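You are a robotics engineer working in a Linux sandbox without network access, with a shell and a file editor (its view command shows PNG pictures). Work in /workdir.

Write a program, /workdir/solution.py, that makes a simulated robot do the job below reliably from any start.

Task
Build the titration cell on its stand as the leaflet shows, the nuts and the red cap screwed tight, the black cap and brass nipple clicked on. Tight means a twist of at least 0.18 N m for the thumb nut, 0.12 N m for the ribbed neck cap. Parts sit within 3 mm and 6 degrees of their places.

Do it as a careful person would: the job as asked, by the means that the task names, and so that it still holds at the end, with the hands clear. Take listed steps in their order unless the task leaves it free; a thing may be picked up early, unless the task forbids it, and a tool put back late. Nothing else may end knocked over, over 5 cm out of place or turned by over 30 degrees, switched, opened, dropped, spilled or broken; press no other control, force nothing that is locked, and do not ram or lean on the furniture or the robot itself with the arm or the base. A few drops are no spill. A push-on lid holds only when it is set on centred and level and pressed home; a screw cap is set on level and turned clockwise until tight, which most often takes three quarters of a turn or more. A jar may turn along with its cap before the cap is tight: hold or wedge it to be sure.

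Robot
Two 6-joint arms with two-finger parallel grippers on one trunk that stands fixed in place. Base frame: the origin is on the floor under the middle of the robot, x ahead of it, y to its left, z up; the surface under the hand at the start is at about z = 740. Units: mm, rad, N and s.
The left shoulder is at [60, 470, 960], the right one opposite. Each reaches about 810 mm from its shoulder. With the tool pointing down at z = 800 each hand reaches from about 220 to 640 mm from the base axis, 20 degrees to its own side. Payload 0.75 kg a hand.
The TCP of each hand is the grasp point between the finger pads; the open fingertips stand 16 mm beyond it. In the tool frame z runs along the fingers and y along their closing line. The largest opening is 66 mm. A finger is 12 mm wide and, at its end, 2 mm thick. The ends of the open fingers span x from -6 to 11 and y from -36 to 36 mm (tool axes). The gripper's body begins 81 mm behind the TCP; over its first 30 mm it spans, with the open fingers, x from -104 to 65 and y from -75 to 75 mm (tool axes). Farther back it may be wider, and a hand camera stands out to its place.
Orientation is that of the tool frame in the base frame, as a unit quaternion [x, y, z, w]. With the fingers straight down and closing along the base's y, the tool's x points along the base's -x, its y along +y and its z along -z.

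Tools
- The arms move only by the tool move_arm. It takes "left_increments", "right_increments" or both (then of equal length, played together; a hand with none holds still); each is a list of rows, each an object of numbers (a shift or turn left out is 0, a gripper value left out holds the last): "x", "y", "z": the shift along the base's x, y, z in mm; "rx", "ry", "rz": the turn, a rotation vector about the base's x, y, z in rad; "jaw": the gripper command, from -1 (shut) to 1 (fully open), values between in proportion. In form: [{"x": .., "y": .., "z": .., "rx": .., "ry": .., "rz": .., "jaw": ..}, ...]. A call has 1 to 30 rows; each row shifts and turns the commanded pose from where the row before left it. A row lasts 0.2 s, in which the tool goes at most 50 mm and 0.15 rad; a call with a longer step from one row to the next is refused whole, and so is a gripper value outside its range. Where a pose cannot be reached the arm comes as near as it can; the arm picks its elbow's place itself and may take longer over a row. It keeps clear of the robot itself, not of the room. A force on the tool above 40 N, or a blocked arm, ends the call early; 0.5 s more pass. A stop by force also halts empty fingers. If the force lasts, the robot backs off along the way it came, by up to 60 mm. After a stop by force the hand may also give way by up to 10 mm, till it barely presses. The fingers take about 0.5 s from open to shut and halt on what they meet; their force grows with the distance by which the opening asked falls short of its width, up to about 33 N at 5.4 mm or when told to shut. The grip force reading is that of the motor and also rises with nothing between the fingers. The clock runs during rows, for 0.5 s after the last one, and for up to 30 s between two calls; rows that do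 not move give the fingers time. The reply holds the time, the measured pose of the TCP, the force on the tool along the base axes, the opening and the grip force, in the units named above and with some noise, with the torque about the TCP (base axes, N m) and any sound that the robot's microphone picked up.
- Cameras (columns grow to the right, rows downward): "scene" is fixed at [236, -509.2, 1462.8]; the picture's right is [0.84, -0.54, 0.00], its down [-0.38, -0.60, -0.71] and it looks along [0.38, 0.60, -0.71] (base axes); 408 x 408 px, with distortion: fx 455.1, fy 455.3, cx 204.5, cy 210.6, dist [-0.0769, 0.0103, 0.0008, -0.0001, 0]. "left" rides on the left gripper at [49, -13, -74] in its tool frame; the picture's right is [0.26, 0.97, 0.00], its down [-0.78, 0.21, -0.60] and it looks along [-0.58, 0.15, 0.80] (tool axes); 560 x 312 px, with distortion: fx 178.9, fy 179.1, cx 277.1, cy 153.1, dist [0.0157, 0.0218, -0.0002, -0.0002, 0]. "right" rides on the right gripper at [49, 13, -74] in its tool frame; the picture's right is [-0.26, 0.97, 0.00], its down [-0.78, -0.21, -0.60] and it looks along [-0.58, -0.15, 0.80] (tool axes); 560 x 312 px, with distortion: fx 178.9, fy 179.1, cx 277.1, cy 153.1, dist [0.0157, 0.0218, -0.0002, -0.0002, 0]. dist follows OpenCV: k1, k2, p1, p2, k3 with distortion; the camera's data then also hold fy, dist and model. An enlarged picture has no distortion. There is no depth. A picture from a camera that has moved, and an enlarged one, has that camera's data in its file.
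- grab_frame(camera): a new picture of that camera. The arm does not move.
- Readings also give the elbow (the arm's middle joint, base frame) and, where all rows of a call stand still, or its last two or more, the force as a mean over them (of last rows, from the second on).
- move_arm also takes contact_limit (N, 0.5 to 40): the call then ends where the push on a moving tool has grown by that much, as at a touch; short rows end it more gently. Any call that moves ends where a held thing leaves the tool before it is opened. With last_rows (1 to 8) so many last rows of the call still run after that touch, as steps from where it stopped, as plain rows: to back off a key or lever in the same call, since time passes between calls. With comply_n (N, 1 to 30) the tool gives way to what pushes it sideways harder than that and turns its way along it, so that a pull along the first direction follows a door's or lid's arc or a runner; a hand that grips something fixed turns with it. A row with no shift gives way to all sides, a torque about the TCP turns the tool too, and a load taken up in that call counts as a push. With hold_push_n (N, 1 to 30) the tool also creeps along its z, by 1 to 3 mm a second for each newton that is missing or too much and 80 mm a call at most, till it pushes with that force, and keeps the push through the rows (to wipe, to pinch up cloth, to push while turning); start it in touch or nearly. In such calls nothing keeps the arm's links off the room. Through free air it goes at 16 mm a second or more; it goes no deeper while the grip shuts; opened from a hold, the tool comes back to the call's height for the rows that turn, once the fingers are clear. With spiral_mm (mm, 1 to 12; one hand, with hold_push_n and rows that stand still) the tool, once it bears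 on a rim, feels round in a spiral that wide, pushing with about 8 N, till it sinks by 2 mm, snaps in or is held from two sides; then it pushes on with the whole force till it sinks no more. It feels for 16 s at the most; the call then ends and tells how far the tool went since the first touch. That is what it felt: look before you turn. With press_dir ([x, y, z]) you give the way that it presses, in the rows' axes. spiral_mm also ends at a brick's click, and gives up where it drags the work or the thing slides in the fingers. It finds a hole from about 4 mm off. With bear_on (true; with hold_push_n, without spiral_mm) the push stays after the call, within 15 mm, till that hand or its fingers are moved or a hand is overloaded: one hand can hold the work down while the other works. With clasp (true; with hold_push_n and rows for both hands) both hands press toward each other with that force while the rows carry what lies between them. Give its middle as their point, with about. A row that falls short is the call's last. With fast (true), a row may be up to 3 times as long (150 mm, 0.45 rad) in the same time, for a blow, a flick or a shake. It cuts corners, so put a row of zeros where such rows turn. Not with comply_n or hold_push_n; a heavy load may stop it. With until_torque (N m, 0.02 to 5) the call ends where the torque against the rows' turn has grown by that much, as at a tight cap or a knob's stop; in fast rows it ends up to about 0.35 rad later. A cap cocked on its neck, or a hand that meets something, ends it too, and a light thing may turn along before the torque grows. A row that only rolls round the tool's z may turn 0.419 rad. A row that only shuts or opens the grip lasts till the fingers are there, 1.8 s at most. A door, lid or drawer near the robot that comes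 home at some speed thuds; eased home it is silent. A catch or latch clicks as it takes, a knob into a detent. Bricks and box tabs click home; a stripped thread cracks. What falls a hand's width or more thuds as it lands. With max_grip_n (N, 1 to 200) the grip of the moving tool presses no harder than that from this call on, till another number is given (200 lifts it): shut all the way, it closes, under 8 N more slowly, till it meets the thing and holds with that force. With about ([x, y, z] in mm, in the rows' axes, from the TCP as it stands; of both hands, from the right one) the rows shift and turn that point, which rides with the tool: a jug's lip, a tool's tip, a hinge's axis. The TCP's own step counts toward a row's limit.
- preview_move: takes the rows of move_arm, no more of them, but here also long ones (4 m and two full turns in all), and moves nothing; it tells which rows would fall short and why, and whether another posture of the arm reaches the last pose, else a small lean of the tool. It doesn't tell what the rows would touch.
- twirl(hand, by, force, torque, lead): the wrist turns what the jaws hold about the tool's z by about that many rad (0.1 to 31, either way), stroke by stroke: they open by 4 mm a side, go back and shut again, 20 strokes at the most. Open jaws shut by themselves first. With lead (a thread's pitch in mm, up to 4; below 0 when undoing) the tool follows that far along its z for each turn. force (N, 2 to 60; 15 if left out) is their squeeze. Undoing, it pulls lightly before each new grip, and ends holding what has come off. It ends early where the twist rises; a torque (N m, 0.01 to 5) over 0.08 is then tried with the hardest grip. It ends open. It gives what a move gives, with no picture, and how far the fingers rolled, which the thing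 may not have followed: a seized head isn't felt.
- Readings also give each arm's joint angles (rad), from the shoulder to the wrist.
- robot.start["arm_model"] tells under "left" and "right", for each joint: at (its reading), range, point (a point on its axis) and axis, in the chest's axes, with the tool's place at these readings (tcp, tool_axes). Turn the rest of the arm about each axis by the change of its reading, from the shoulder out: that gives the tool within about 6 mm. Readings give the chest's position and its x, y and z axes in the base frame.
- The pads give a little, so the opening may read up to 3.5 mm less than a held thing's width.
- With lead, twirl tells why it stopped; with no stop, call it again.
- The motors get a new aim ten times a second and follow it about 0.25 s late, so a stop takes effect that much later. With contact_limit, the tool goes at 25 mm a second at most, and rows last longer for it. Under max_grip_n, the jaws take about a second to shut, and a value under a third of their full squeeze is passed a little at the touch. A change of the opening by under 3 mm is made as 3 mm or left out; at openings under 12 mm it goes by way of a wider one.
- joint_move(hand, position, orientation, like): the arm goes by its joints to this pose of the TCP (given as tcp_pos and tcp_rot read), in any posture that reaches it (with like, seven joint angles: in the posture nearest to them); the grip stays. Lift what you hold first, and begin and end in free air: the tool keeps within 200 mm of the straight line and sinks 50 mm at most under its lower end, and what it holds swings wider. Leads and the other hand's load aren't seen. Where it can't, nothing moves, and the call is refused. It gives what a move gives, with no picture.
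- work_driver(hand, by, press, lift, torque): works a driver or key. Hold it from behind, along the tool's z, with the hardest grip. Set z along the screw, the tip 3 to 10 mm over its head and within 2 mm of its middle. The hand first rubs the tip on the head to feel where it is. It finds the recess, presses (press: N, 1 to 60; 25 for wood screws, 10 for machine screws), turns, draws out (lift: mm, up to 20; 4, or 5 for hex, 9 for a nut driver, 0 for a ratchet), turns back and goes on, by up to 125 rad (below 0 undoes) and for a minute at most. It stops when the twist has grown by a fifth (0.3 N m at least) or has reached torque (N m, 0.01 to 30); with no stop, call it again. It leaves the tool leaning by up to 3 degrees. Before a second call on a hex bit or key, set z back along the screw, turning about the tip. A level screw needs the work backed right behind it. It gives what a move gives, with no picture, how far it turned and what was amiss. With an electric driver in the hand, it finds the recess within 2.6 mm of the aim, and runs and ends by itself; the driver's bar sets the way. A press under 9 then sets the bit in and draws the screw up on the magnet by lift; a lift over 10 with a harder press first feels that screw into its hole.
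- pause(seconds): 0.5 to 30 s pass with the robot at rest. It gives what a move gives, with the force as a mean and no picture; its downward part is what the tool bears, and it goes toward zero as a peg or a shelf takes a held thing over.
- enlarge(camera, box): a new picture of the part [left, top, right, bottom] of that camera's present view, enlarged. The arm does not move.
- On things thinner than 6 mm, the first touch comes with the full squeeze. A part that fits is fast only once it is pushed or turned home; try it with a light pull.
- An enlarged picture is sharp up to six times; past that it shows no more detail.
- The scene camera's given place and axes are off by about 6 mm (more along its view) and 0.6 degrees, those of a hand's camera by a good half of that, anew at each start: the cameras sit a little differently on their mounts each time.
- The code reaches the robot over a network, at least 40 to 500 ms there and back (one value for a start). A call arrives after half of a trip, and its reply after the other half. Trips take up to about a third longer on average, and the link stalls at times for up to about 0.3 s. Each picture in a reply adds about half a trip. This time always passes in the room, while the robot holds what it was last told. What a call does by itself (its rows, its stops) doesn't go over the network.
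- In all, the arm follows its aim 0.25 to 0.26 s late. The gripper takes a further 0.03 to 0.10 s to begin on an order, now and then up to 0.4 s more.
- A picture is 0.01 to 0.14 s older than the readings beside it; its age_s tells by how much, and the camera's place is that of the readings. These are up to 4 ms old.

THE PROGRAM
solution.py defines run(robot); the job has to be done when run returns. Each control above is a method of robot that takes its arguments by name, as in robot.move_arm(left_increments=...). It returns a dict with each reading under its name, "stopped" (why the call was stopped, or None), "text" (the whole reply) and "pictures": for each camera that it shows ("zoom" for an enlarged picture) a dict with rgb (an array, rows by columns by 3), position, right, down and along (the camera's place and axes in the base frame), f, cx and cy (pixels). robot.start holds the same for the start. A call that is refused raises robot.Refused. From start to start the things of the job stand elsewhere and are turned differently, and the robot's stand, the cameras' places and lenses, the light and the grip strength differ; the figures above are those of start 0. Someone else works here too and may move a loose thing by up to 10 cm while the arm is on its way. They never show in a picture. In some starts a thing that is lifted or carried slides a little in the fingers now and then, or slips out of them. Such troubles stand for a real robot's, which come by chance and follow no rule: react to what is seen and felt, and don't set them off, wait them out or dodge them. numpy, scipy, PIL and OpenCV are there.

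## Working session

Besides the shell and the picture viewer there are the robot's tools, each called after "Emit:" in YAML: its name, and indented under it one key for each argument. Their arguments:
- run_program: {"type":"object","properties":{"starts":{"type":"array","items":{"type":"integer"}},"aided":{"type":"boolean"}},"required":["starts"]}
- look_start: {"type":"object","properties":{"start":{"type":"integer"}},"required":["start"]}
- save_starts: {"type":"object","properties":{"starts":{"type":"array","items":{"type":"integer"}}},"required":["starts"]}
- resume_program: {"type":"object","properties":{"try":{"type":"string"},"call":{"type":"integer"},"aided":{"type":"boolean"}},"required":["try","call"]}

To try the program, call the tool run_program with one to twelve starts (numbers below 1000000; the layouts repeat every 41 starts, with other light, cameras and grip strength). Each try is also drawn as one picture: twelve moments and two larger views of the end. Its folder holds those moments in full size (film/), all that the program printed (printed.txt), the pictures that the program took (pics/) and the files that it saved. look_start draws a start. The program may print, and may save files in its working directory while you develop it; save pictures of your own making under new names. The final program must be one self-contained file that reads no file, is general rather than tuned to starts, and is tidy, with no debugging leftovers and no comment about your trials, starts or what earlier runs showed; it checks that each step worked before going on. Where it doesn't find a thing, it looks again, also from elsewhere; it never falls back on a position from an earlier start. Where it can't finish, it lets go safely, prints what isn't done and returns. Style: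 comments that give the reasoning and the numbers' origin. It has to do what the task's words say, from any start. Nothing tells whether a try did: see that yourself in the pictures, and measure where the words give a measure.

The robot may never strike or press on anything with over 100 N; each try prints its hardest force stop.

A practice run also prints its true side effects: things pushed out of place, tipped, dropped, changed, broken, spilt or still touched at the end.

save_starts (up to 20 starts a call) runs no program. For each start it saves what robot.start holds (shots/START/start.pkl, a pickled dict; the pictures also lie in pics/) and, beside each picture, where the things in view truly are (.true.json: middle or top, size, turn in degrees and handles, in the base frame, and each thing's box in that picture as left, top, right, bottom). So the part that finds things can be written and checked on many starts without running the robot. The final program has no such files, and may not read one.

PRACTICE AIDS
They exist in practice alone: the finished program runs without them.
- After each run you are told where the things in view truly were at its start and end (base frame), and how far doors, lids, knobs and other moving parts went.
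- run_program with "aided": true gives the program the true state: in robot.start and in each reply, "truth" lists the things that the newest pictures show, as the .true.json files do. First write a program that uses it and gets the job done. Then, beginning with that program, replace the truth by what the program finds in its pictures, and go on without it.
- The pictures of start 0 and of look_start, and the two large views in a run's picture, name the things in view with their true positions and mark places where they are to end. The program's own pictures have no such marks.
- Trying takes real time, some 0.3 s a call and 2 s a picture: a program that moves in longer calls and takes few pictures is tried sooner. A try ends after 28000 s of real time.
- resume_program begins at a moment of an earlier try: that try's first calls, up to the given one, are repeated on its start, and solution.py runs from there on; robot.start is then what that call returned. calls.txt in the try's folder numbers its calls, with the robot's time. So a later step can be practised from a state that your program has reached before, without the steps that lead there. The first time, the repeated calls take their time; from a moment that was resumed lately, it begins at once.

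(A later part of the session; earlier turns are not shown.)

```bash
cd /workdir; ls; ls dev src; wc -l src/*; cat src/10_geometry.py src/20_parts.py
```

```text
dev
pics
runs
shots
solution.py
src
start0
dev:
__pycache__
aid.py
att.py
build.py
core.py
ctx.sh
dims.py
drops.py
fitdims.py
fits.py
go.py
grid.py
harness.py
hyst.py
kin.py
land.py
land2.py
lint.py
live.py
loose.py
margins.py
mont.py
off.py
offl.py
parts.py
pv.py
rec.py
seatstat.py
slides.py
sm.py
sm.sh
standtrack.py
stub.py
sub.py
sur.py
sv.py
tries.py
vis.py

src:
10_geometry.py
20_parts.py
30_belief.py
40_arm.py
50_vision.py
60_bench.py
70_find.py
80_skills.py
82_fasten.py
90_job.py
   223 src/10_geometry.py
   178 src/20_parts.py
   136 src/30_belief.py
   271 src/40_arm.py
   283 src/50_vision.py
   221 src/60_bench.py
   186 src/70_find.py
   372 src/80_skills.py
   118 src/82_fasten.py
   251 src/90_job.py
  2239 total
"""Builds the titration cell on its stand.

The parts fit with about 1 mm of play, while the arms' readings are off by
several mm and degrees. So nothing is done blind: outlines of the known parts
are fitted to enlarged pictures, and one filter learns from all fits where the
things are and how the arms and cameras err.

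The bench is surveyed with the hand cameras, and the stand is drawn to where an
upright hand reaches its threads. Then each part, in the leaflet's order, is
taken, measured over its seat by both hands' cameras, lowered by feel and
looked at again. Threads are turned to a measured torque, and catches are
pressed until they are heard to snap. Whatever goes otherwise is a Hitch: the
part is sought anew and its step is done again.
"""
import collections
import contextlib
import itertools

import cv2
import numpy as np
from scipy.spatial import ConvexHull
from scipy.spatial.transform import Rotation

EY, EZ = np.eye(3)[1:]
DEG = np.pi / 180


class Trouble(Exception):
    """The job cannot go on; the text says why."""


class Hitch(Trouble):
    """Something went otherwise than planned, which calls for a new look and a new try."""


# ----------------------------------------------------------------------------
# Geometry. Lengths are in mm and angles in rad; a pose is a pair (p, R).
# ----------------------------------------------------------------------------

def norm(v):
    return np.linalg.norm(v, axis=-1)


def unit(v):
    v = np.asarray(v, float)
    return v / np.maximum(norm(v), 1e-12)[..., None]


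def wrap(angle):
    return (angle + np.pi) % (2 * np.pi) - np.pi


def turn(w):
    """The rotation matrix of a rotation vector."""
    return cv2.Rodrigues(np.asarray(w, float))[0]


def rotvec(R):
    return Rotation.from_matrix(R).as_rotvec()


def ry(angle):
    c, s = np.cos(angle), np.sin(angle)
    return np.array([[c, 0, s], [0, 1, 0], [-s, 0, c]])


def rz(angle):
    c, s = np.cos(angle), np.sin(angle)
    return np.array([[c, -s, 0], [s, c, 0], [0, 0, 1]])


def bearing(v):
    return np.arctan2(v[1], v[0])


def swing(a, b):
    """The shortest rotation that takes the direction a to the direction b."""
    axis = np.cross(a, b)
    return turn(unit(axis) * np.arctan2(norm(axis), np.dot(a, b)))


def lean(R):
    """The angle between a frame's z and its parent's."""
    return np.arccos(np.clip(R[2, 2], -1, 1))


def tool(azimuth, tilt, roll=0.0):
    """A hand pointing down, its fingers then swung out by tilt toward azimuth."""
    return rz(azimuth) @ ry(np.pi - tilt) @ rz(roll)


def twist_map(p, R, about):
    """Takes a small shift and turn of the point p, in the axes R, to the
    shift of the point `about` and the turn, in the base's axes."""
    return np.block([[R, np.cross(R.T, about - p).T], [np.zeros((3, 3)), R]])


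class Lathe:
    """A solid of revolution about z: a closed profile of (radius, height),
    running outward along the bottom, up the outside and back over the top.

    glass: hides nothing.  plain: corners that leave no line in a picture.
    lines: further circles that do.  drawn=False: only blocks views and moves.
    """

    def __init__(self, profile, at=(0, 0, 0), glass=False, plain=(), lines=(), drawn=True):
        self.profile, self.at = np.array(profile, float), np.array(at, float)
        self.glass, self.plain, self.lines, self.drawn = glass, plain, lines, drawn
        self.sides = np.roll(self.profile, -1, 0) - self.profile
        self.radius = self.profile[:, 0].max()
        self.corners = self.at + list(itertools.product(
            (-self.radius, self.radius), (-self.radius, self.radius),
            (self.profile[:, 1].min(), self.profile[:, 1].max())))

    def edges(self, eye, step):
        """Points, tangents and outward normals of its circles and its outline."""
        def ring(r, z, normal, a):
            c, s = np.cos(a), np.sin(a)
            return (np.stack([r * c, r * s, z + 0 * a], 1), np.stack([-s, c, 0 * a], 1),
                    np.stack([normal[0] * c, normal[0] * s, normal[1] + 0 * a], 1))

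        def around(r):
            count = max(12, int(2 * np.pi * r / step))
            return (np.arange(count) + 0.5) * 2 * np.pi / count

        eye = eye - self.at
        normals = unit(self.sides[:, ::-1] * [1, -1])
        found = [ring(r, z, (0.7, 0.7), around(r)) for r, z in self.lines]
        for i, ((r, z), side, normal) in enumerate(zip(self.profile, self.sides, normals)):
            if r > 0 and i not in self.plain:
                found.append(ring(r, z, unit(normal + normals[i - 1]), around(r)))
            # The outline of a cone is the two lines where a ray just grazes it.
            if side[1] > 0.5 * step:
                cos = (r - normal[1] * (eye[2] - z) / normal[0]) / max(norm(eye[:2]), 1e-6)
                count = max(1, int(norm(side) / step))
                k = (np.arange(count) + 0.5) / count
                for sign in (1, -1) if abs(cos) < 1 else ():
                    a = np.full(count, bearing(eye) + sign * np.arccos(cos))
                    P, _, N = ring(r + k * side[0], z + k * side[1], normal, a)
                    found.append((P, ring(0, 0, unit(side), a)[2], N))
        P, T, N = (np.vstack(a) for a in zip(*found))
        return P + self.at, T, N

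    def hides(self, eye, P):
        """Which of the sight lines from the eye to the points it cuts."""
        hidden = np.zeros(len(P), bool)
        o, d = eye - self.at, P - eye
        dd, od, oo = (d[:, :2] ** 2).sum(1) + 1e-9, d[:, :2] @ o[:2], o[:2] @ o[:2]
        near = np.flatnonzero(oo - od * od / dd < self.radius ** 2)
        if self.glass or not len(near):
            return hidden
        dd, od, dz = dd[near], od[near], d[near, 2] + 1e-9
        for (r0, z0), (r1, z1) in zip(self.profile, self.profile + self.sides):
            if abs(z1 - z0) < 1e-6:
                t = (z0 - o[2]) / dz
                rr = oo + 2 * t * od + t * t * dd
                hidden[near] |= (t > 0) & (t < 1) & ((rr - r0 * r0) * (rr - r1 * r1) < 0)
            elif r0 + r1 > 0:
                k = (r1 - r0) / (z1 - z0)
                m = r0 + k * (o[2] - z0)
                a, b = dd - (k * dz) ** 2 + 1e-12, od - m * k * dz
                square = b * b - a * (oo - m * m)
                for sign in (1, -1):
                    t = (sign * np.sqrt(np.maximum(square, 0)) - b) / a
                    z = o[2] + t * dz
                    hidden[near] |= (square > 0) & (t > 0) & (t < 1) & ((z - z0) * (z - z1) < 0)
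        return hidden

    def distance(self, P):
        """From the points to its surface; below zero inside."""
        d = (np.c_[norm((P - self.at)[:, :2]), P[:, 2] - self.at[2]])[:, None] - self.profile
        t = np.clip((d * self.sides).sum(2) / ((self.sides ** 2).sum(1) + 1e-9), 0, 1)
        level = d[..., 1] / (self.sides[:, 1] + 1e-9)
        crossed = (level >= 0) & (level < 1) & (d[..., 0] < level * self.sides[:, 0])
        return norm(d - t[..., None] * self.sides).min(1) * np.where(crossed.sum(1) % 2, -1, 1)


class Hull:
    """The convex solid spanned by some corners. It blocks views and moves."""
    drawn = False

    def __init__(self, corners):
        self.corners = np.array(corners, float)
        self.mesh = ConvexHull(self.corners)
        self.planes = np.unique(self.mesh.equations.round(6), axis=0)

    def hides(self, eye, P):
        rate = (P - eye) @ self.planes[:, :3].T + 1e-9
        t = -(self.planes[:, :3] @ eye + self.planes[:, 3]) / rate
        enter = np.where(rate < 0, t, 0).max(1)
        return np.maximum(enter, 0) < np.where(rate > 0, t, 1).min(1).clip(max=1)

    def distance(self, P):
        return (P @ self.planes[:, :3].T + self.planes[:, 3]).max(1)


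class Block(Hull):
    """A box between two corners. Rounded edges show only as its outline."""

    def __init__(self, low, high, drawn=True, rounding=0.0):
        self.middle, self.half = np.add(high, low) / 2, np.subtract(high, low) / 2
        self.drawn, self.rounding = drawn, rounding
        signs = np.array(list(itertools.product((1, -1), repeat=3)))
        super().__init__(np.vstack([self.middle + signs * (self.half - rounding * (1 - axis))
                                    for axis in np.eye(3)[:3 if rounding else 1]]))

    def edges(self, eye, step):
        found, axes, inner = [(np.zeros((0, 3)),) * 3], np.eye(3), self.half - self.rounding
        for a, s1, s2 in itertools.product(range(3), (1, -1), (1, -1)):
            count = max(1, int(2 * inner[a] / step))
            k = (2 * np.arange(count)[:, None] + 1) / count - 1
            side = s1 * axes[a - 1] + s2 * axes[a - 2]
            at, normal = self.middle + side * inner, 0.7 * side
            if self.rounding:
                normal = unit(np.cross(axes[a], at - eye))
                normal *= np.sign(normal @ side)
            if (normal * side >= 0).all():
                found.append((at + self.rounding * normal + k * axes[a] * inner, axes[a] + 0 * k, normal + 0 * k))
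        return tuple(np.vstack(a) for a in zip(*found))

    def distance(self, P):
        out = abs(P - self.middle) - self.half
        return norm(np.maximum(out, 0)) + np.minimum(out.max(1), 0)


def skin(solid, step):
    """Points about `step` apart on a solid's surface."""
    found = []
    if isinstance(solid, Lathe):
        for corner, side in zip(solid.profile, solid.sides):
            for r, z in np.linspace(corner, corner + side, 2 + int(norm(side) / step))[1:]:
                a = np.linspace(0, 2 * np.pi, 1 + int(2 * np.pi * r / step), endpoint=False)
                found.append(solid.at + np.c_[r * np.cos(a), r * np.sin(a), z + 0 * a])
        return np.vstack(found)
    for triangle in solid.corners[solid.mesh.simplices]:
        n = 1 + int(2 * norm(triangle - triangle[[1, 2, 0]]).max() / step)
        found.append(np.array([(i, j, n - i - j) for i in range(n + 1) for j in range(n + 1 - i)]) / n @ triangle)
    P = np.vstack(found)
    return np.vstack([solid.corners, P[np.unique((P // step).astype(int), axis=0, return_index=True)[1]]])


# ----------------------------------------------------------------------------
# The parts. Their sizes were measured by fitting outlines to enlarged pictures.
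# A part's origin lies on its axis, in the face that bears it when it is fitted.
# ----------------------------------------------------------------------------

TABLE = 740.0


class Grip:
    """Where the fingers take a thing.

    band: the heights between which they may hold it.  width: its thickness there.
    at: the upright line that they close on.  wall: or the radius of a wall round
    that line.
    """

    def __init__(self, band, width, at=(0, 0), wall=0.0):
        self.band, self.width, self.at, self.wall = band, width, at, wall

    def places(self, R):
        """For a hand turned so in the thing's axes, where it has the middle of its
        pads (x = 3.5) on the line and their lowest corner at the foot of the band.
        The tips go well past the line; short of it they squeeze a round thing out."""
        low, high = self.band
        middle, past, cos, sin = (low + min(high, low + 16)) / 2, 8, -R[2, 2], norm(R[:2, 2])
        if self.wall and abs(cos) < 0.6:
            return []      # the rest of the wall is in the inner finger's way
        if cos > 0.5:
            past = max((middle - low - 5 * sin) / cos, 4.5)
            middle = low + 5 * sin + past * cos
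        return [[*self.at, middle] - R @ [3.5, y, 16 - past] for y in {self.wall, -self.wall}]


class Kind:
    """What is alike in all things of one sort.

    colour: what catches the eye on it, if anything does.  patch: the middle and
    radius of that, if it is not the whole.  keyed: its turn about z matters.
    bold: how strong its edges are against those of most things.
    """

    def __init__(self, solids, grip=None, colour=None, patch=None, keyed=False, bold=1.0):
        self.solids, self.grip, self.colour, self.keyed, self.bold = solids, grip, colour, keyed, bold
        self.skin = np.vstack([skin(s, 3 + np.ptp(s.corners[:, 0]) / 30) for s in solids])
        self.foot, self.top = self.skin[:, 2].min(), self.skin[:, 2].max()
        self.radius = norm(self.skin[:, :2]).max()
        self.patch = np.array(patch or (0, 0, (self.foot + self.top) / 2, self.radius))

    def rests(self):
        """The turns in which it can lie on a level top: upright, on its side, upside
        down. On an end it stays only if it may lean by 11 degrees without toppling."""
        if self.keyed:
            return [np.eye(3)]
        outline = np.c_[norm(self.skin[:, :2]), self.skin[:, 2] - self.skin[:, 2].mean()].round(2)
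        hull, faces = ConvexHull(np.vstack([outline, outline * [-1, 1]])), []
        for ends, (out, up, offset) in zip(hull.points[hull.simplices], hull.equations):
            along = ends @ [up, -out]
            faces.append((min(-along.min(), along.max()) / -offset, np.arctan2(out, -up)))
        side = max(face for face in faces if 1 < face[1] < 2.1)[1]
        ends = [abs(angle) for margin, angle in faces if margin > 0.2 and abs(np.sin(angle)) < 0.01]
        return [ry(angle) for angle in sorted([side, *ends])]

    def leans(self):
        """First guesses for how it lies when it is propped up on something."""
        return [np.eye(3)] if self.keyed else [ry(angle * DEG) for angle in range(10, 180, 20)]


def tube(bore, outside, low, high, **options):
    return Lathe([(bore, low), (outside, low), (outside, high), (bore, high)], **options)


def rod(*outline, **options):
    """A solid through these (radius, height) corners, from the bottom up."""
    return Lathe([(0, outline[0][1]), *outline, (0, outline[-1][1])], **options)


def mark(radius, height, x, y):
    """A circle that shows on a face."""
    return Lathe([(0, height - 0.1), (radius, height), (0, height)], (x, y, 0), glass=True)


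# Colours as View.tints measures them against the bench top.
BLACK, BLUE, BRASS = (0.05, -0.03, -0.42), (-0.39, 0.54, -0.3), (0.27, -0.72, -0.18)
GREEN, ORANGE, RED = (-0.65, -0.45, -0.33), (0.63, -1.0, -0.12), (1.05, 0.0, -0.25)
PALE_BLUE, YELLOW = (-0.19, 0.28, -0.16), (0.24, -1.22, -0.17)

PORTS = {"green": (-16.5, -16.5), "yellow": (16.5, 16.5), "blue": (-16.5, 16.5)}
NECK = (16.5, -16.5)
POSTS = ((-55, 0), (55, 0))

STAND = Kind([Block((-74.9, -64.8, 0), (74.9, 64.8, 40), rounding=3.8),
              Lathe([(26.53, 40), (33.8, 40), (33.8, 52), (28.45, 52), (26.53, 50)])]
             + [rod((3.95, 40), (3.95, 144.7), (2.8, 147), at=(*at, 0)) for at in POSTS],
             Grip((43, 52), 7.3, wall=30.15), BLACK, (0, 0, 47, 40), keyed=True)
TRAY = Kind([Block((-105.4, -52.4, 0), (110, 47.9, 10))], None, PALE_BLUE, (0, 0, 10, 70), keyed=True)
RACK = Kind([Block((-105, -20, 78), (105, 20, 89.7)), Block((-105, -35, 0), (105, 35, 7)),
             Block((-105, -20, 7), (-97, 20, 78)), Block((97, -20, 7), (105, 20, 78))],
            None, YELLOW, (75, 0, 102, 12), keyed=True)      # its patch is the indicator in it
LEAFLET = Kind([Block((0, -211, 0), (3, 211, 303))], keyed=True)

HEAD = Kind([Block((-37, -37, 0), (37, 37, 14)), Block((37, -17, 0), (71, 17, 14)),
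             Block((-71, -17, 0), (-37, 17, 14)), tube(5.3, 7.5, 14, 28, at=(*NECK, 0), plain=(0,))]
            + [mark(4.6, 14, *at) for at in POSTS]
            + [mark(r, 14, *at) for at in PORTS.values() for r in (8.63, 14.45)],
            Grip((16.5, 28), 15.5, at=NECK), YELLOW, (*PORTS["yellow"], 14, 18), keyed=True)
CUP = Kind([Lathe([(0, 0), (25, 0), (25, 16), (33, 28), (33, 74.6), (31, 74.6), (31, 29), (23, 17), (23, 3), (0, 3)],
                  glass=True, plain=(2, 3, 5, 6, 7, 8), lines=[(33, z) for z in (34.5, 46.5, 58.5)])],
           Grip((62, 74.6), 3.5, wall=32), bold=0.85)
GASKET = Kind([Lathe([(35.2, -6), (37.4, -6), (37.4, 3.9), (30.2, 3.9), (30.2, 0), (35.2, 0)])],
              Grip((-2, 3.9), 7.2, wall=33.8), ORANGE, (0, 0, 0, 45), bold=1.2)
SPACER = Kind([Lathe([(4.4, 0), (8.92, 0), (8.92, 79.3), (6.2, 79.3), (4.4, 77)])], Grip((52, 75), 17.8),
              patch=(0, 0, 40, 24))
STIR_BAR = Kind([rod((2.2, 0), (3.85, 1.3), (4.45, 4), (4.45, 21), (3.85, 23.7), (2.2, 25), plain=(3, 4))],
                Grip((8, 17), 8.9), patch=(0, 0, 12.5, 9))
NUT = Kind([Lathe([(4.3, 0), (8.3, 0), (8.3, 4.9), (13.8, 4.9), (13.8, 15.7), (4.3, 15.7)])],
           Grip((3.5, 15.7), 27.6), BLACK)
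SEPTUM = Kind([rod((4.8, -9.6), (4.8, 0), (7.55, 0), (7.55, 5.1))], Grip((0, 5.1), 15.1), bold=0.92)
RED_CAP = Kind([Lathe([(8.3, 0), (12.43, 0), (12.43, 19.9), (4.4, 19.9), (4.4, 17), (8.3, 17)])],
               Grip((6, 19.9), 24.8), RED)
SLEEVE = Kind([Lathe([(5.55, -12.5), (8.2, -12.5), (8.2, 0), (10.44, 0), (10.44, 8.5), (7.3, 8.5), (5.55, 6.5)])],
              Grip((1.5, 8.5), 20.9))
GAS_INLET = Kind([rod((8.86, 0), (8.86, 19.7), (3.96, 19.7), (3.96, 27), (3, 28)),
                  rod((2.5, -74), (2.5, -25), (4.8, -20), (4.8, 0))], Grip((6, 19.7), 17.7), GREEN, (0, 0, 10, 11))
INDICATOR = Kind([rod((8.9, 0), (8.9, 23.8), (3.96, 23.8), (3.96, 31), (3, 32)),
                  rod((3, -72), (4.8, -70), (4.8, 0), glass=True)], Grip((8, 23.8), 17.8), YELLOW, (0, 0, 12, 11))
GENERATOR = Kind([Lathe([(0, 0), (9.41, 0), (9.41, 27), (6.22, 27), (5.04, 25.8), (5.04, 14), (0, 14)],
                        lines=[(9.41, 13.5)]),
                  rod((3, -74), (4.8, -72), (4.8, 0), glass=True)], Grip((10, 27), 18.8), BLUE, (0, 0, 13, 11))
NIPPLE = Kind([Lathe([(4.2, 0), (7.48, 0), (7.48, 12.7), (2.9, 12.7), (2.9, 20), (2.2, 25.1), (0, 25.1), (0, 9),
                      (4.2, 9)], plain=(4,), lines=[(7.48, 8.6)])], Grip((3, 12.7), 15), BRASS)
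BLACK_CAP = Kind([Lathe([(4.2, 0), (7.97, 0), (7.97, 14.9), (6, 17), (0, 17), (0, 9), (4.2, 9)],
                        lines=[(7.97, 9.2)])], Grip((3.5, 14.9), 15.9), BLACK)
BEAD_TUBE = Kind([rod((4.6, -11), (4.6, 0), (9, 0), (10.5, 2.8), (10.5, 33), (8, 37.2), plain=(4, 5)),
                  tube(5.5, 8, 37.2, 47.3, glass=True)], Grip((14, 32), 21), patch=(0, 0, 18, 18))
STOPPER = Kind([rod((4.8, -10), (4.8, 0), (7.87, 0), (7.87, 11.2))], Grip((2, 11.2), 15.7), bold=0.88)

# The tray's pockets, 55 mm apart and 6 deep, and the rack's holes, 50 mm apart.
POCKETS = {"first sleeve": (SLEEVE, -82.5, -27.5), "second sleeve": (SLEEVE, -27.5, -27.5),
           "third sleeve": (SLEEVE, 27.5, -27.5), "septum": (SEPTUM, 82.5, -27.5),
           "first spacer": (SPACER, -82.5, 27.5), "second spacer": (SPACER, -27.5, 27.5),
           "stir bar": (STIR_BAR, 27.5, 27.5), "stopper": (STOPPER, 82.5, 27.5)}
HOLES = {"gas inlet": (GAS_INLET, -75), "generator": (GENERATOR, -25),
         "bead tube": (BEAD_TUBE, 25), "indicator": (INDICATOR, 75)}
# In the order of the search: what has been found is not taken for something smaller.
LOOSE = {"head": HEAD, "gasket": GASKET, "red cap": RED_CAP, "first nut": NUT, "second nut": NUT,
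         "black cap": BLACK_CAP, "nipple": NIPPLE, "cup": CUP}

# The gripper in the tool's axes, carved from pictures of it. A finger's y
# counts from its inner face.
FINGER = Hull([(x, y, z) for z, xs, ys in (
    (16, (-1.5, 8.5), (0, 2)), (0, (-8, 12.5), (0, 8.5)), (-30, (-21, 22), (2, 22)),
    (-48, (-28, 30), (4, 25.5)), (-70, (-21, 22), (5, 27))) for x in xs for y in ys])
PALM = [Hull([(i * x, j * y, z) for x, y in ((22, 75), (38, 30)) for i in (1, -1) for j in (1, -1)
              for z in (-70, -106)]),
        Block((-38, -32, -200), (38, 32, -106), drawn=False),
        Block((-104, -30, -150), (-38, 30, -92), drawn=False),
        Block((40, -24, -92), (63, 24, -68), drawn=False)]
FINGER_SKIN = np.vstack([(P := skin(FINGER, 2.5))[P[:, 2] > -5], (P := skin(FINGER, 6))[P[:, 2] <= -5]])
PALM_SKIN = np.vstack([skin(solid, 9) for solid in PALM])
LINK = rod((45, -45), (45, 345), drawn=False)
```

```bash
cd /workdir; cat src/90_job.py
```

```text
# ----------------------------------------------------------------------------
# The job.
# ----------------------------------------------------------------------------

class Job(Fitter):
    def __init__(self, robot):
        super().__init__(robot)
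        self.to_do, self.flaws = [*POCKETS, *LOOSE, *HOLES], []

    # --- when something is amiss ---

    def confirm(self, thing):
        """Looks at the stand, the tray or the rack from above. If it is not where it was,
        its outline is sought as far as it may have been moved, which is 10 cm."""
        p, R = thing.p, thing.R
        family, middle = [t for t in self.family(thing) if t in self.things], thing.point(0, 0, thing.kind.top / 2)
        thing.loosen([3, 3, 0, 0, 0, 0.03])
        for view in self.overlook(middle, thing.kind.radius + 15, tilt=0.45, distance=300):
            if self.fit(view, *family):
                return
        guesses = [(None, p, rz(angle) @ R) for angle in np.arange(-0.75, 0.8, 0.15)]
        for swung in (0, 0.6, -0.6):
            for view in self.overlook(middle, thing.kind.radius + 110, None, swung, 0.3, distance=360):
                if self.try_out(view, thing, guesses, [35, 35, 0.05, 0, 0, 0.05]):
                    return
        thing.put(None, p, R, lying_spread(thing.kind, R))
        self.find(thing)

    def stuck_in(self, thing, base, at, entry):
        """Looks whether a thing sits in a seat or a pocket, perhaps high, or cocked in
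        its mouth. What one view suggests, the next has to bear out."""
        leans = [np.eye(3)] + [turn(size * rz(k * np.pi / 3)[0]) for size in (0.25, 0.5) for k in range(6)]
        foot, last = thing.kind.foot * EZ, thing.pose()
        turned = rz(bearing(base.pose()[1].T @ last[1][:, 0]))
        guesses = ([(base, at + (entry - 4) * EZ + foot - W @ foot, W @ turned) for W in leans]
                   + [(base, at + height * EZ, turned) for height in np.arange(0, entry - 4, 6)])
        middle = base.point(*at + (thing.kind.top + entry) / 2 * EZ)
        size, found = thing.body().size, False
        for swung, tilt in ((0, 0.8), (0.7, 0.5), (-0.7, 0.5), (0.3, 0.2)):
            for view in self.overlook(middle, size + 12, None, swung, tilt, distance=190 + size):
                if found and self.fit(view, thing, least=0.48):
                    return True
                found = self.try_out(view, thing, guesses, [1.5, 1.5, 3, 0.07, 0.07, 0])
        thing.put(None, *last, np.zeros(6))
        return False

    def recover(self, thing, seat):
        """Finds out how things stand after a hitch: whether the stand is still in its
        place, how the thing is held, or else where it has got to."""
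        stand, holder = self.named["stand"], next((arm for arm in self.arms if thing.parent is arm and arm.held), None)
        for arm in self.arms:
            if arm is not holder:
                arm.let_go()
        if holder or thing is stand:
            self.confirm(stand)
            if holder and not self.refit(holder, thing):
                self.put_down(thing)
            return
        # What was let go near its pocket or its seat has most likely dropped into that.
        last, rest = thing.pose(), [t for t in self.things if t is not thing]
        slots = [slot for slot in (thing.home, seat) if slot and not lean(slot.R)
                 and norm((slot.pose()[0] - last[0])[:2]) < 40]
        if thing.parent in self.arms:
            self.things = rest
            thing.put(None, *last, np.zeros(6))
        self.confirm(stand)
        self.things = rest
        self.save("lost")
        for slot in slots:
            if slot is thing.home:
                self.confirm(slot.base)
            if self.stuck_in(thing, slot.base, slot.at, slot.entry):
                self.things.append(thing)
                return
        self.find(thing, fallen=True)

    def persist(self, thing, seat, step):
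        """Does a step until it tells that it has worked."""
        hitch = None
        for _ in range(8):
            try:
                if hitch:
                    self.recover(thing, seat)
                hitch = None
                if step():
                    return
                self.log("AGAIN", thing.name)
            except Hitch as new:
                self.log("LOST", thing.name, new)
                hitch = new
        raise Trouble("the %s does not come right: %s" % (thing.name, hitch or "it is not as it should be"))

    # --- the stand's place ---

    def workplace(self, stand):
        """Screwing needs an upright hand, which cannot reach the middle of the bench.
        Returns the nearest place for the stand where it can, and what lies in the way."""
        home, R = stand.pose()
        screws = [R @ (*at, 190) for at in (*POSTS, NECK)]
        foot = STAND.skin[STAND.skin[:, 2] < 12][::2] @ R.T
        others = [(t, t.body()) for t in self.things if t.parent is None and t is not stand]

        places = []
        for x, y in itertools.product(range(360, 540, 10), range(0, 170, 10)):
            p = np.array([x, y, TABLE])
            cost = (sum(self.effort(p + at, 0).min() for at in screws)
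                    + self.effort(p + 150 * EZ, 0.1).min()       # one hand reaches into the cup,
                    + self.effort(p + 200 * EZ, 0.6).max())      # and both reach the top of the cell
            places.append((cost + 0.02 * norm(p - home), p))
        best = 100, None, None
        for cost, p in sorted(places, key=lambda place: place[0]):
            if cost < best[0]:
                swept = np.vstack([foot + at for at in np.linspace(home, p, 2 + int(norm(p - home) / 20))[1:]])
                near = [t for t, body in others if body.clearance(swept, 20) < 20]
                cost += sum(4 if t.name in LOOSE else np.inf for t in near)
                best = min(best, (cost, p, near), key=lambda place: place[0])
        self.log("workplace", best[0], home, best[1], [t.name for t in best[2] or ()])
        if best[1] is None:
            raise Trouble("there is no place for the stand within reach")
        return best[1:]

    def drag(self, stand, place):
        """Slides the stand by the wall of its ring, which is low enough not to tip it."""
        ways = []
        for arm, tilt in itertools.product(self.arms, self.TILTS):
            room = Room(self, arm, self.things, alone=True)
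            for ease, hand in self.grasps(arm, stand, STAND.grip, tilt, 50):
                there = self.ease(room, compose((place, stand.R), hand), 10, 50)
                ways.append(Way(min(ease, there) - 2 * tilt, arm, hand, None))
        _, arm, hand, _ = max(ways, key=lambda way: way.ease)
        self.grasp(arm, stand, STAND.grip, hand)
        goal = compose((place, stand.R), hand)
        # The stand's friction is about 14 N; a pull that is too strong would carry it too far.
        for force in range(9, 30, 3):
            short = (goal[0] - arm.pose()[0]) * [1, 1, 0]
            self.log("   drag", force, short, arm.force)
            if short @ unit(place - stand.p) < 4:
                break
            self.steer(arm, goal, 6, learn=0, push=force * unit(short))
        arm.relax()
        arm.jaw(STAND.grip.width + 10)
        stand.put(None, np.r_[(arm.pose()[0] - stand.R @ hand[0])[:2], TABLE], stand.R, [4, 4, 0.05, 0, 0, 0.1])
        self.rise(arm, 50)
        self.confirm(stand)
        self.log("dragged", stand.p - place, bearing(stand.R[:, 0]) / DEG)

    def pull_near(self, stand):
        place, in_the_way = self.workplace(stand)
        track = [Body(STAND.solids, p, stand.R) for p in np.linspace(stand.p, place, 4)]
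        for thing in in_the_way:
            self.persist(thing, None, lambda: self.put_down(thing, track) or True)
        if norm(stand.p - place) > 12:
            self.drag(stand, place)
        return norm(stand.p - place) <= 12

    # --- the steps ---

    def lay_in(self, bar, seat):
        """The stir bar is to lie in the cup, along the line of the posts. It is let go
        36 mm over the bottom, which is as deep in the cup as the fingers can open."""
        cup, drop = seat.base, 36
        along = bearing(cup.pose()[1].T @ self.named["stand"].R[:, 0])
        turns = [rz(along + end) @ ry(side * np.pi / 2) for end in (0, np.pi) for side in (1, -1)]
        way = self.fetch(bar, [Seat(cup, seat.at + drop * EZ - R[:, 2] * bar.kind.top / 2, seat.entry + 4 - drop, R,
                                    keyed=True, play=4) for R in turns])
        arm, over, hold = way.arm, way.seat, (bar.p, bar.R)
        spin = self.line_up(arm, bar, over)
        # The fingers hide most of the bar, so its hold is better known from the taking.
        bar.put(arm, *hold, self.SLIDE)
        self.sink(arm, self.hand_for(bar, over, spin, 0), (over.entry, 20, 10, 4, 0), 1.0)
        self.log("bar at", cup.body().local(bar.point(0, 0, 12.5)), arm.force)
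        arm.jaw(bar.kind.grip.width + over.play)
        bar.put(cup, over.at - drop * EZ, over.R, [5, 5, 0.05, 0, 0, 0.2])
        self.rise(arm, over.entry + 10)
        views = (view for swung in (0, 0.6, -0.6)
                 for view in self.overlook(cup.point(0, 0, 20), 30, arm, swung, distance=230))
        seen = any(self.fit(view, bar, cup) for view in views)
        off = norm(bar.point(0, 0, bar.kind.top / 2) - seat.pose()[0])
        if not seen or off > 3 or abs(np.sin(bearing(bar.R[:, 2]) - along)) > np.sin(6 * DEG):
            # No finger reaches the cup's bottom, and the rest can be built all the same.
            self.flaws.append("the stir bar is not seen within 3 mm and 6 degrees of its place in the cup")
        self.log("SEATED bar", (bar.point(0, 0, 12.5) - cup.pose()[0]) @ self.named["stand"].R, wrap(2 * (bearing(bar.R[:, 2]) - along)) / 2 / DEG)
        return True

    def steps(self):
        """The leaflet's steps 2 to 11: what to do with which part, its seat, and more.
        The entries are the lengths by which two parts overlap."""
        t = self.named
        stand, cup, head = t["stand"], t["cup"], t["head"]
        for ordinal, at in zip(("first", "second"), POSTS):
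            yield self.place, ordinal + " spacer", Seat(stand, (*at, 40), 107)
        yield self.place, "cup", Seat(stand, (0, 0, 40), 12)
        # The bar goes in before the gasket narrows the cup's mouth.
        yield self.lay_in, "stir bar", Seat(cup, (0, 0, 7.5), 68, ry(np.pi / 2))
        # A fingertip may land on the cup's rim as early as the gasket's skirt (6 deep) would. The
        # skirt has 2 mm of play, so any landing counts as within, and the look afterwards decides.
        yield self.place, "gasket", Seat(cup, (0, 0, 75), 9.5)
        yield self.place, "head", Seat(stand, (0, 0, 119.6), 27.4, keyed=True)
        # The torques leave 0.1 N m for the reading's noise and the wrist's own friction.
        for ordinal, at in zip(("first", "second"), POSTS):
            yield self.screw_on, ordinal + " nut", Seat(stand, (*at, 133.6), 13.4), 0.3
        yield self.place, "septum", Seat(head, (*NECK, 28), 9.6)
        yield self.screw_on, "red cap", Seat(head, (*NECK, 17), 16), 0.22
        # The red cap bars the right hand from the yellow port, which therefore gets
        # the sleeve that is nearest to the left hand.
        sleeves = {"yellow": "first sleeve", "blue": "second sleeve", "green": "third sleeve"}
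        for colour, name in sleeves.items():
            yield self.place, name, Seat(head, (*PORTS[colour], 14), 12.5)
        # The far ports come first, so that the hand need not reach over tall parts.
        for name, colour in (("generator", "blue"), ("indicator", "yellow"), ("gas inlet", "green")):
            yield self.place, name, Seat(t[sleeves[colour]], (0, 0, 8.5), -t[name].kind.foot)
        yield self.click_on, "nipple", Seat(t["gas inlet"], (0, 0, 19.7), 8), Grip((12.7, 25), 5.8)
        yield self.click_on, "black cap", Seat(t["indicator"], (0, 0, 23.8), 8), Grip((17, 21), 6)
        yield self.place, "bead tube", Seat(t["generator"], (0, 0, 27), 11)
        yield self.place, "stopper", Seat(t["bead tube"], (0, 0, 47.3), 10)

    def fit_part(self, do, name, seat, *more):
        thing = self.named[name]
        self.left.snapped = self.right.snapped = False
        self.persist(thing, seat, lambda: do(thing, seat, *more))
        self.to_do.remove(name)

    def work(self):
        self.survey()
        stand = self.named["stand"]
        self.persist(stand, None, lambda: self.pull_near(stand))
        for step in self.steps():
            self.fit_part(*step)

    def withdraw(self):
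        """Sets down what a hand still holds, and takes both hands clear."""
        for thing in self.things:
            if thing.parent in self.arms and thing.parent.held:
                with contextlib.suppress(Trouble):
                    self.put_down(thing)
        for arm in self.arms:
            with contextlib.suppress(Trouble):
                arm.let_go()
                self.park(arm)


def run(robot):
    job = Job(robot)
    try:
        job.work()
    except Exception as trouble:      # whatever the cause, the hands have to let go and come clear
        job.flaws.append("%s; not fitted: %s" % (trouble, ", ".join(job.to_do)))
    job.withdraw()
    print("Not done: %s." % "; ".join(job.flaws) if job.flaws else "The titration cell is built.")
```

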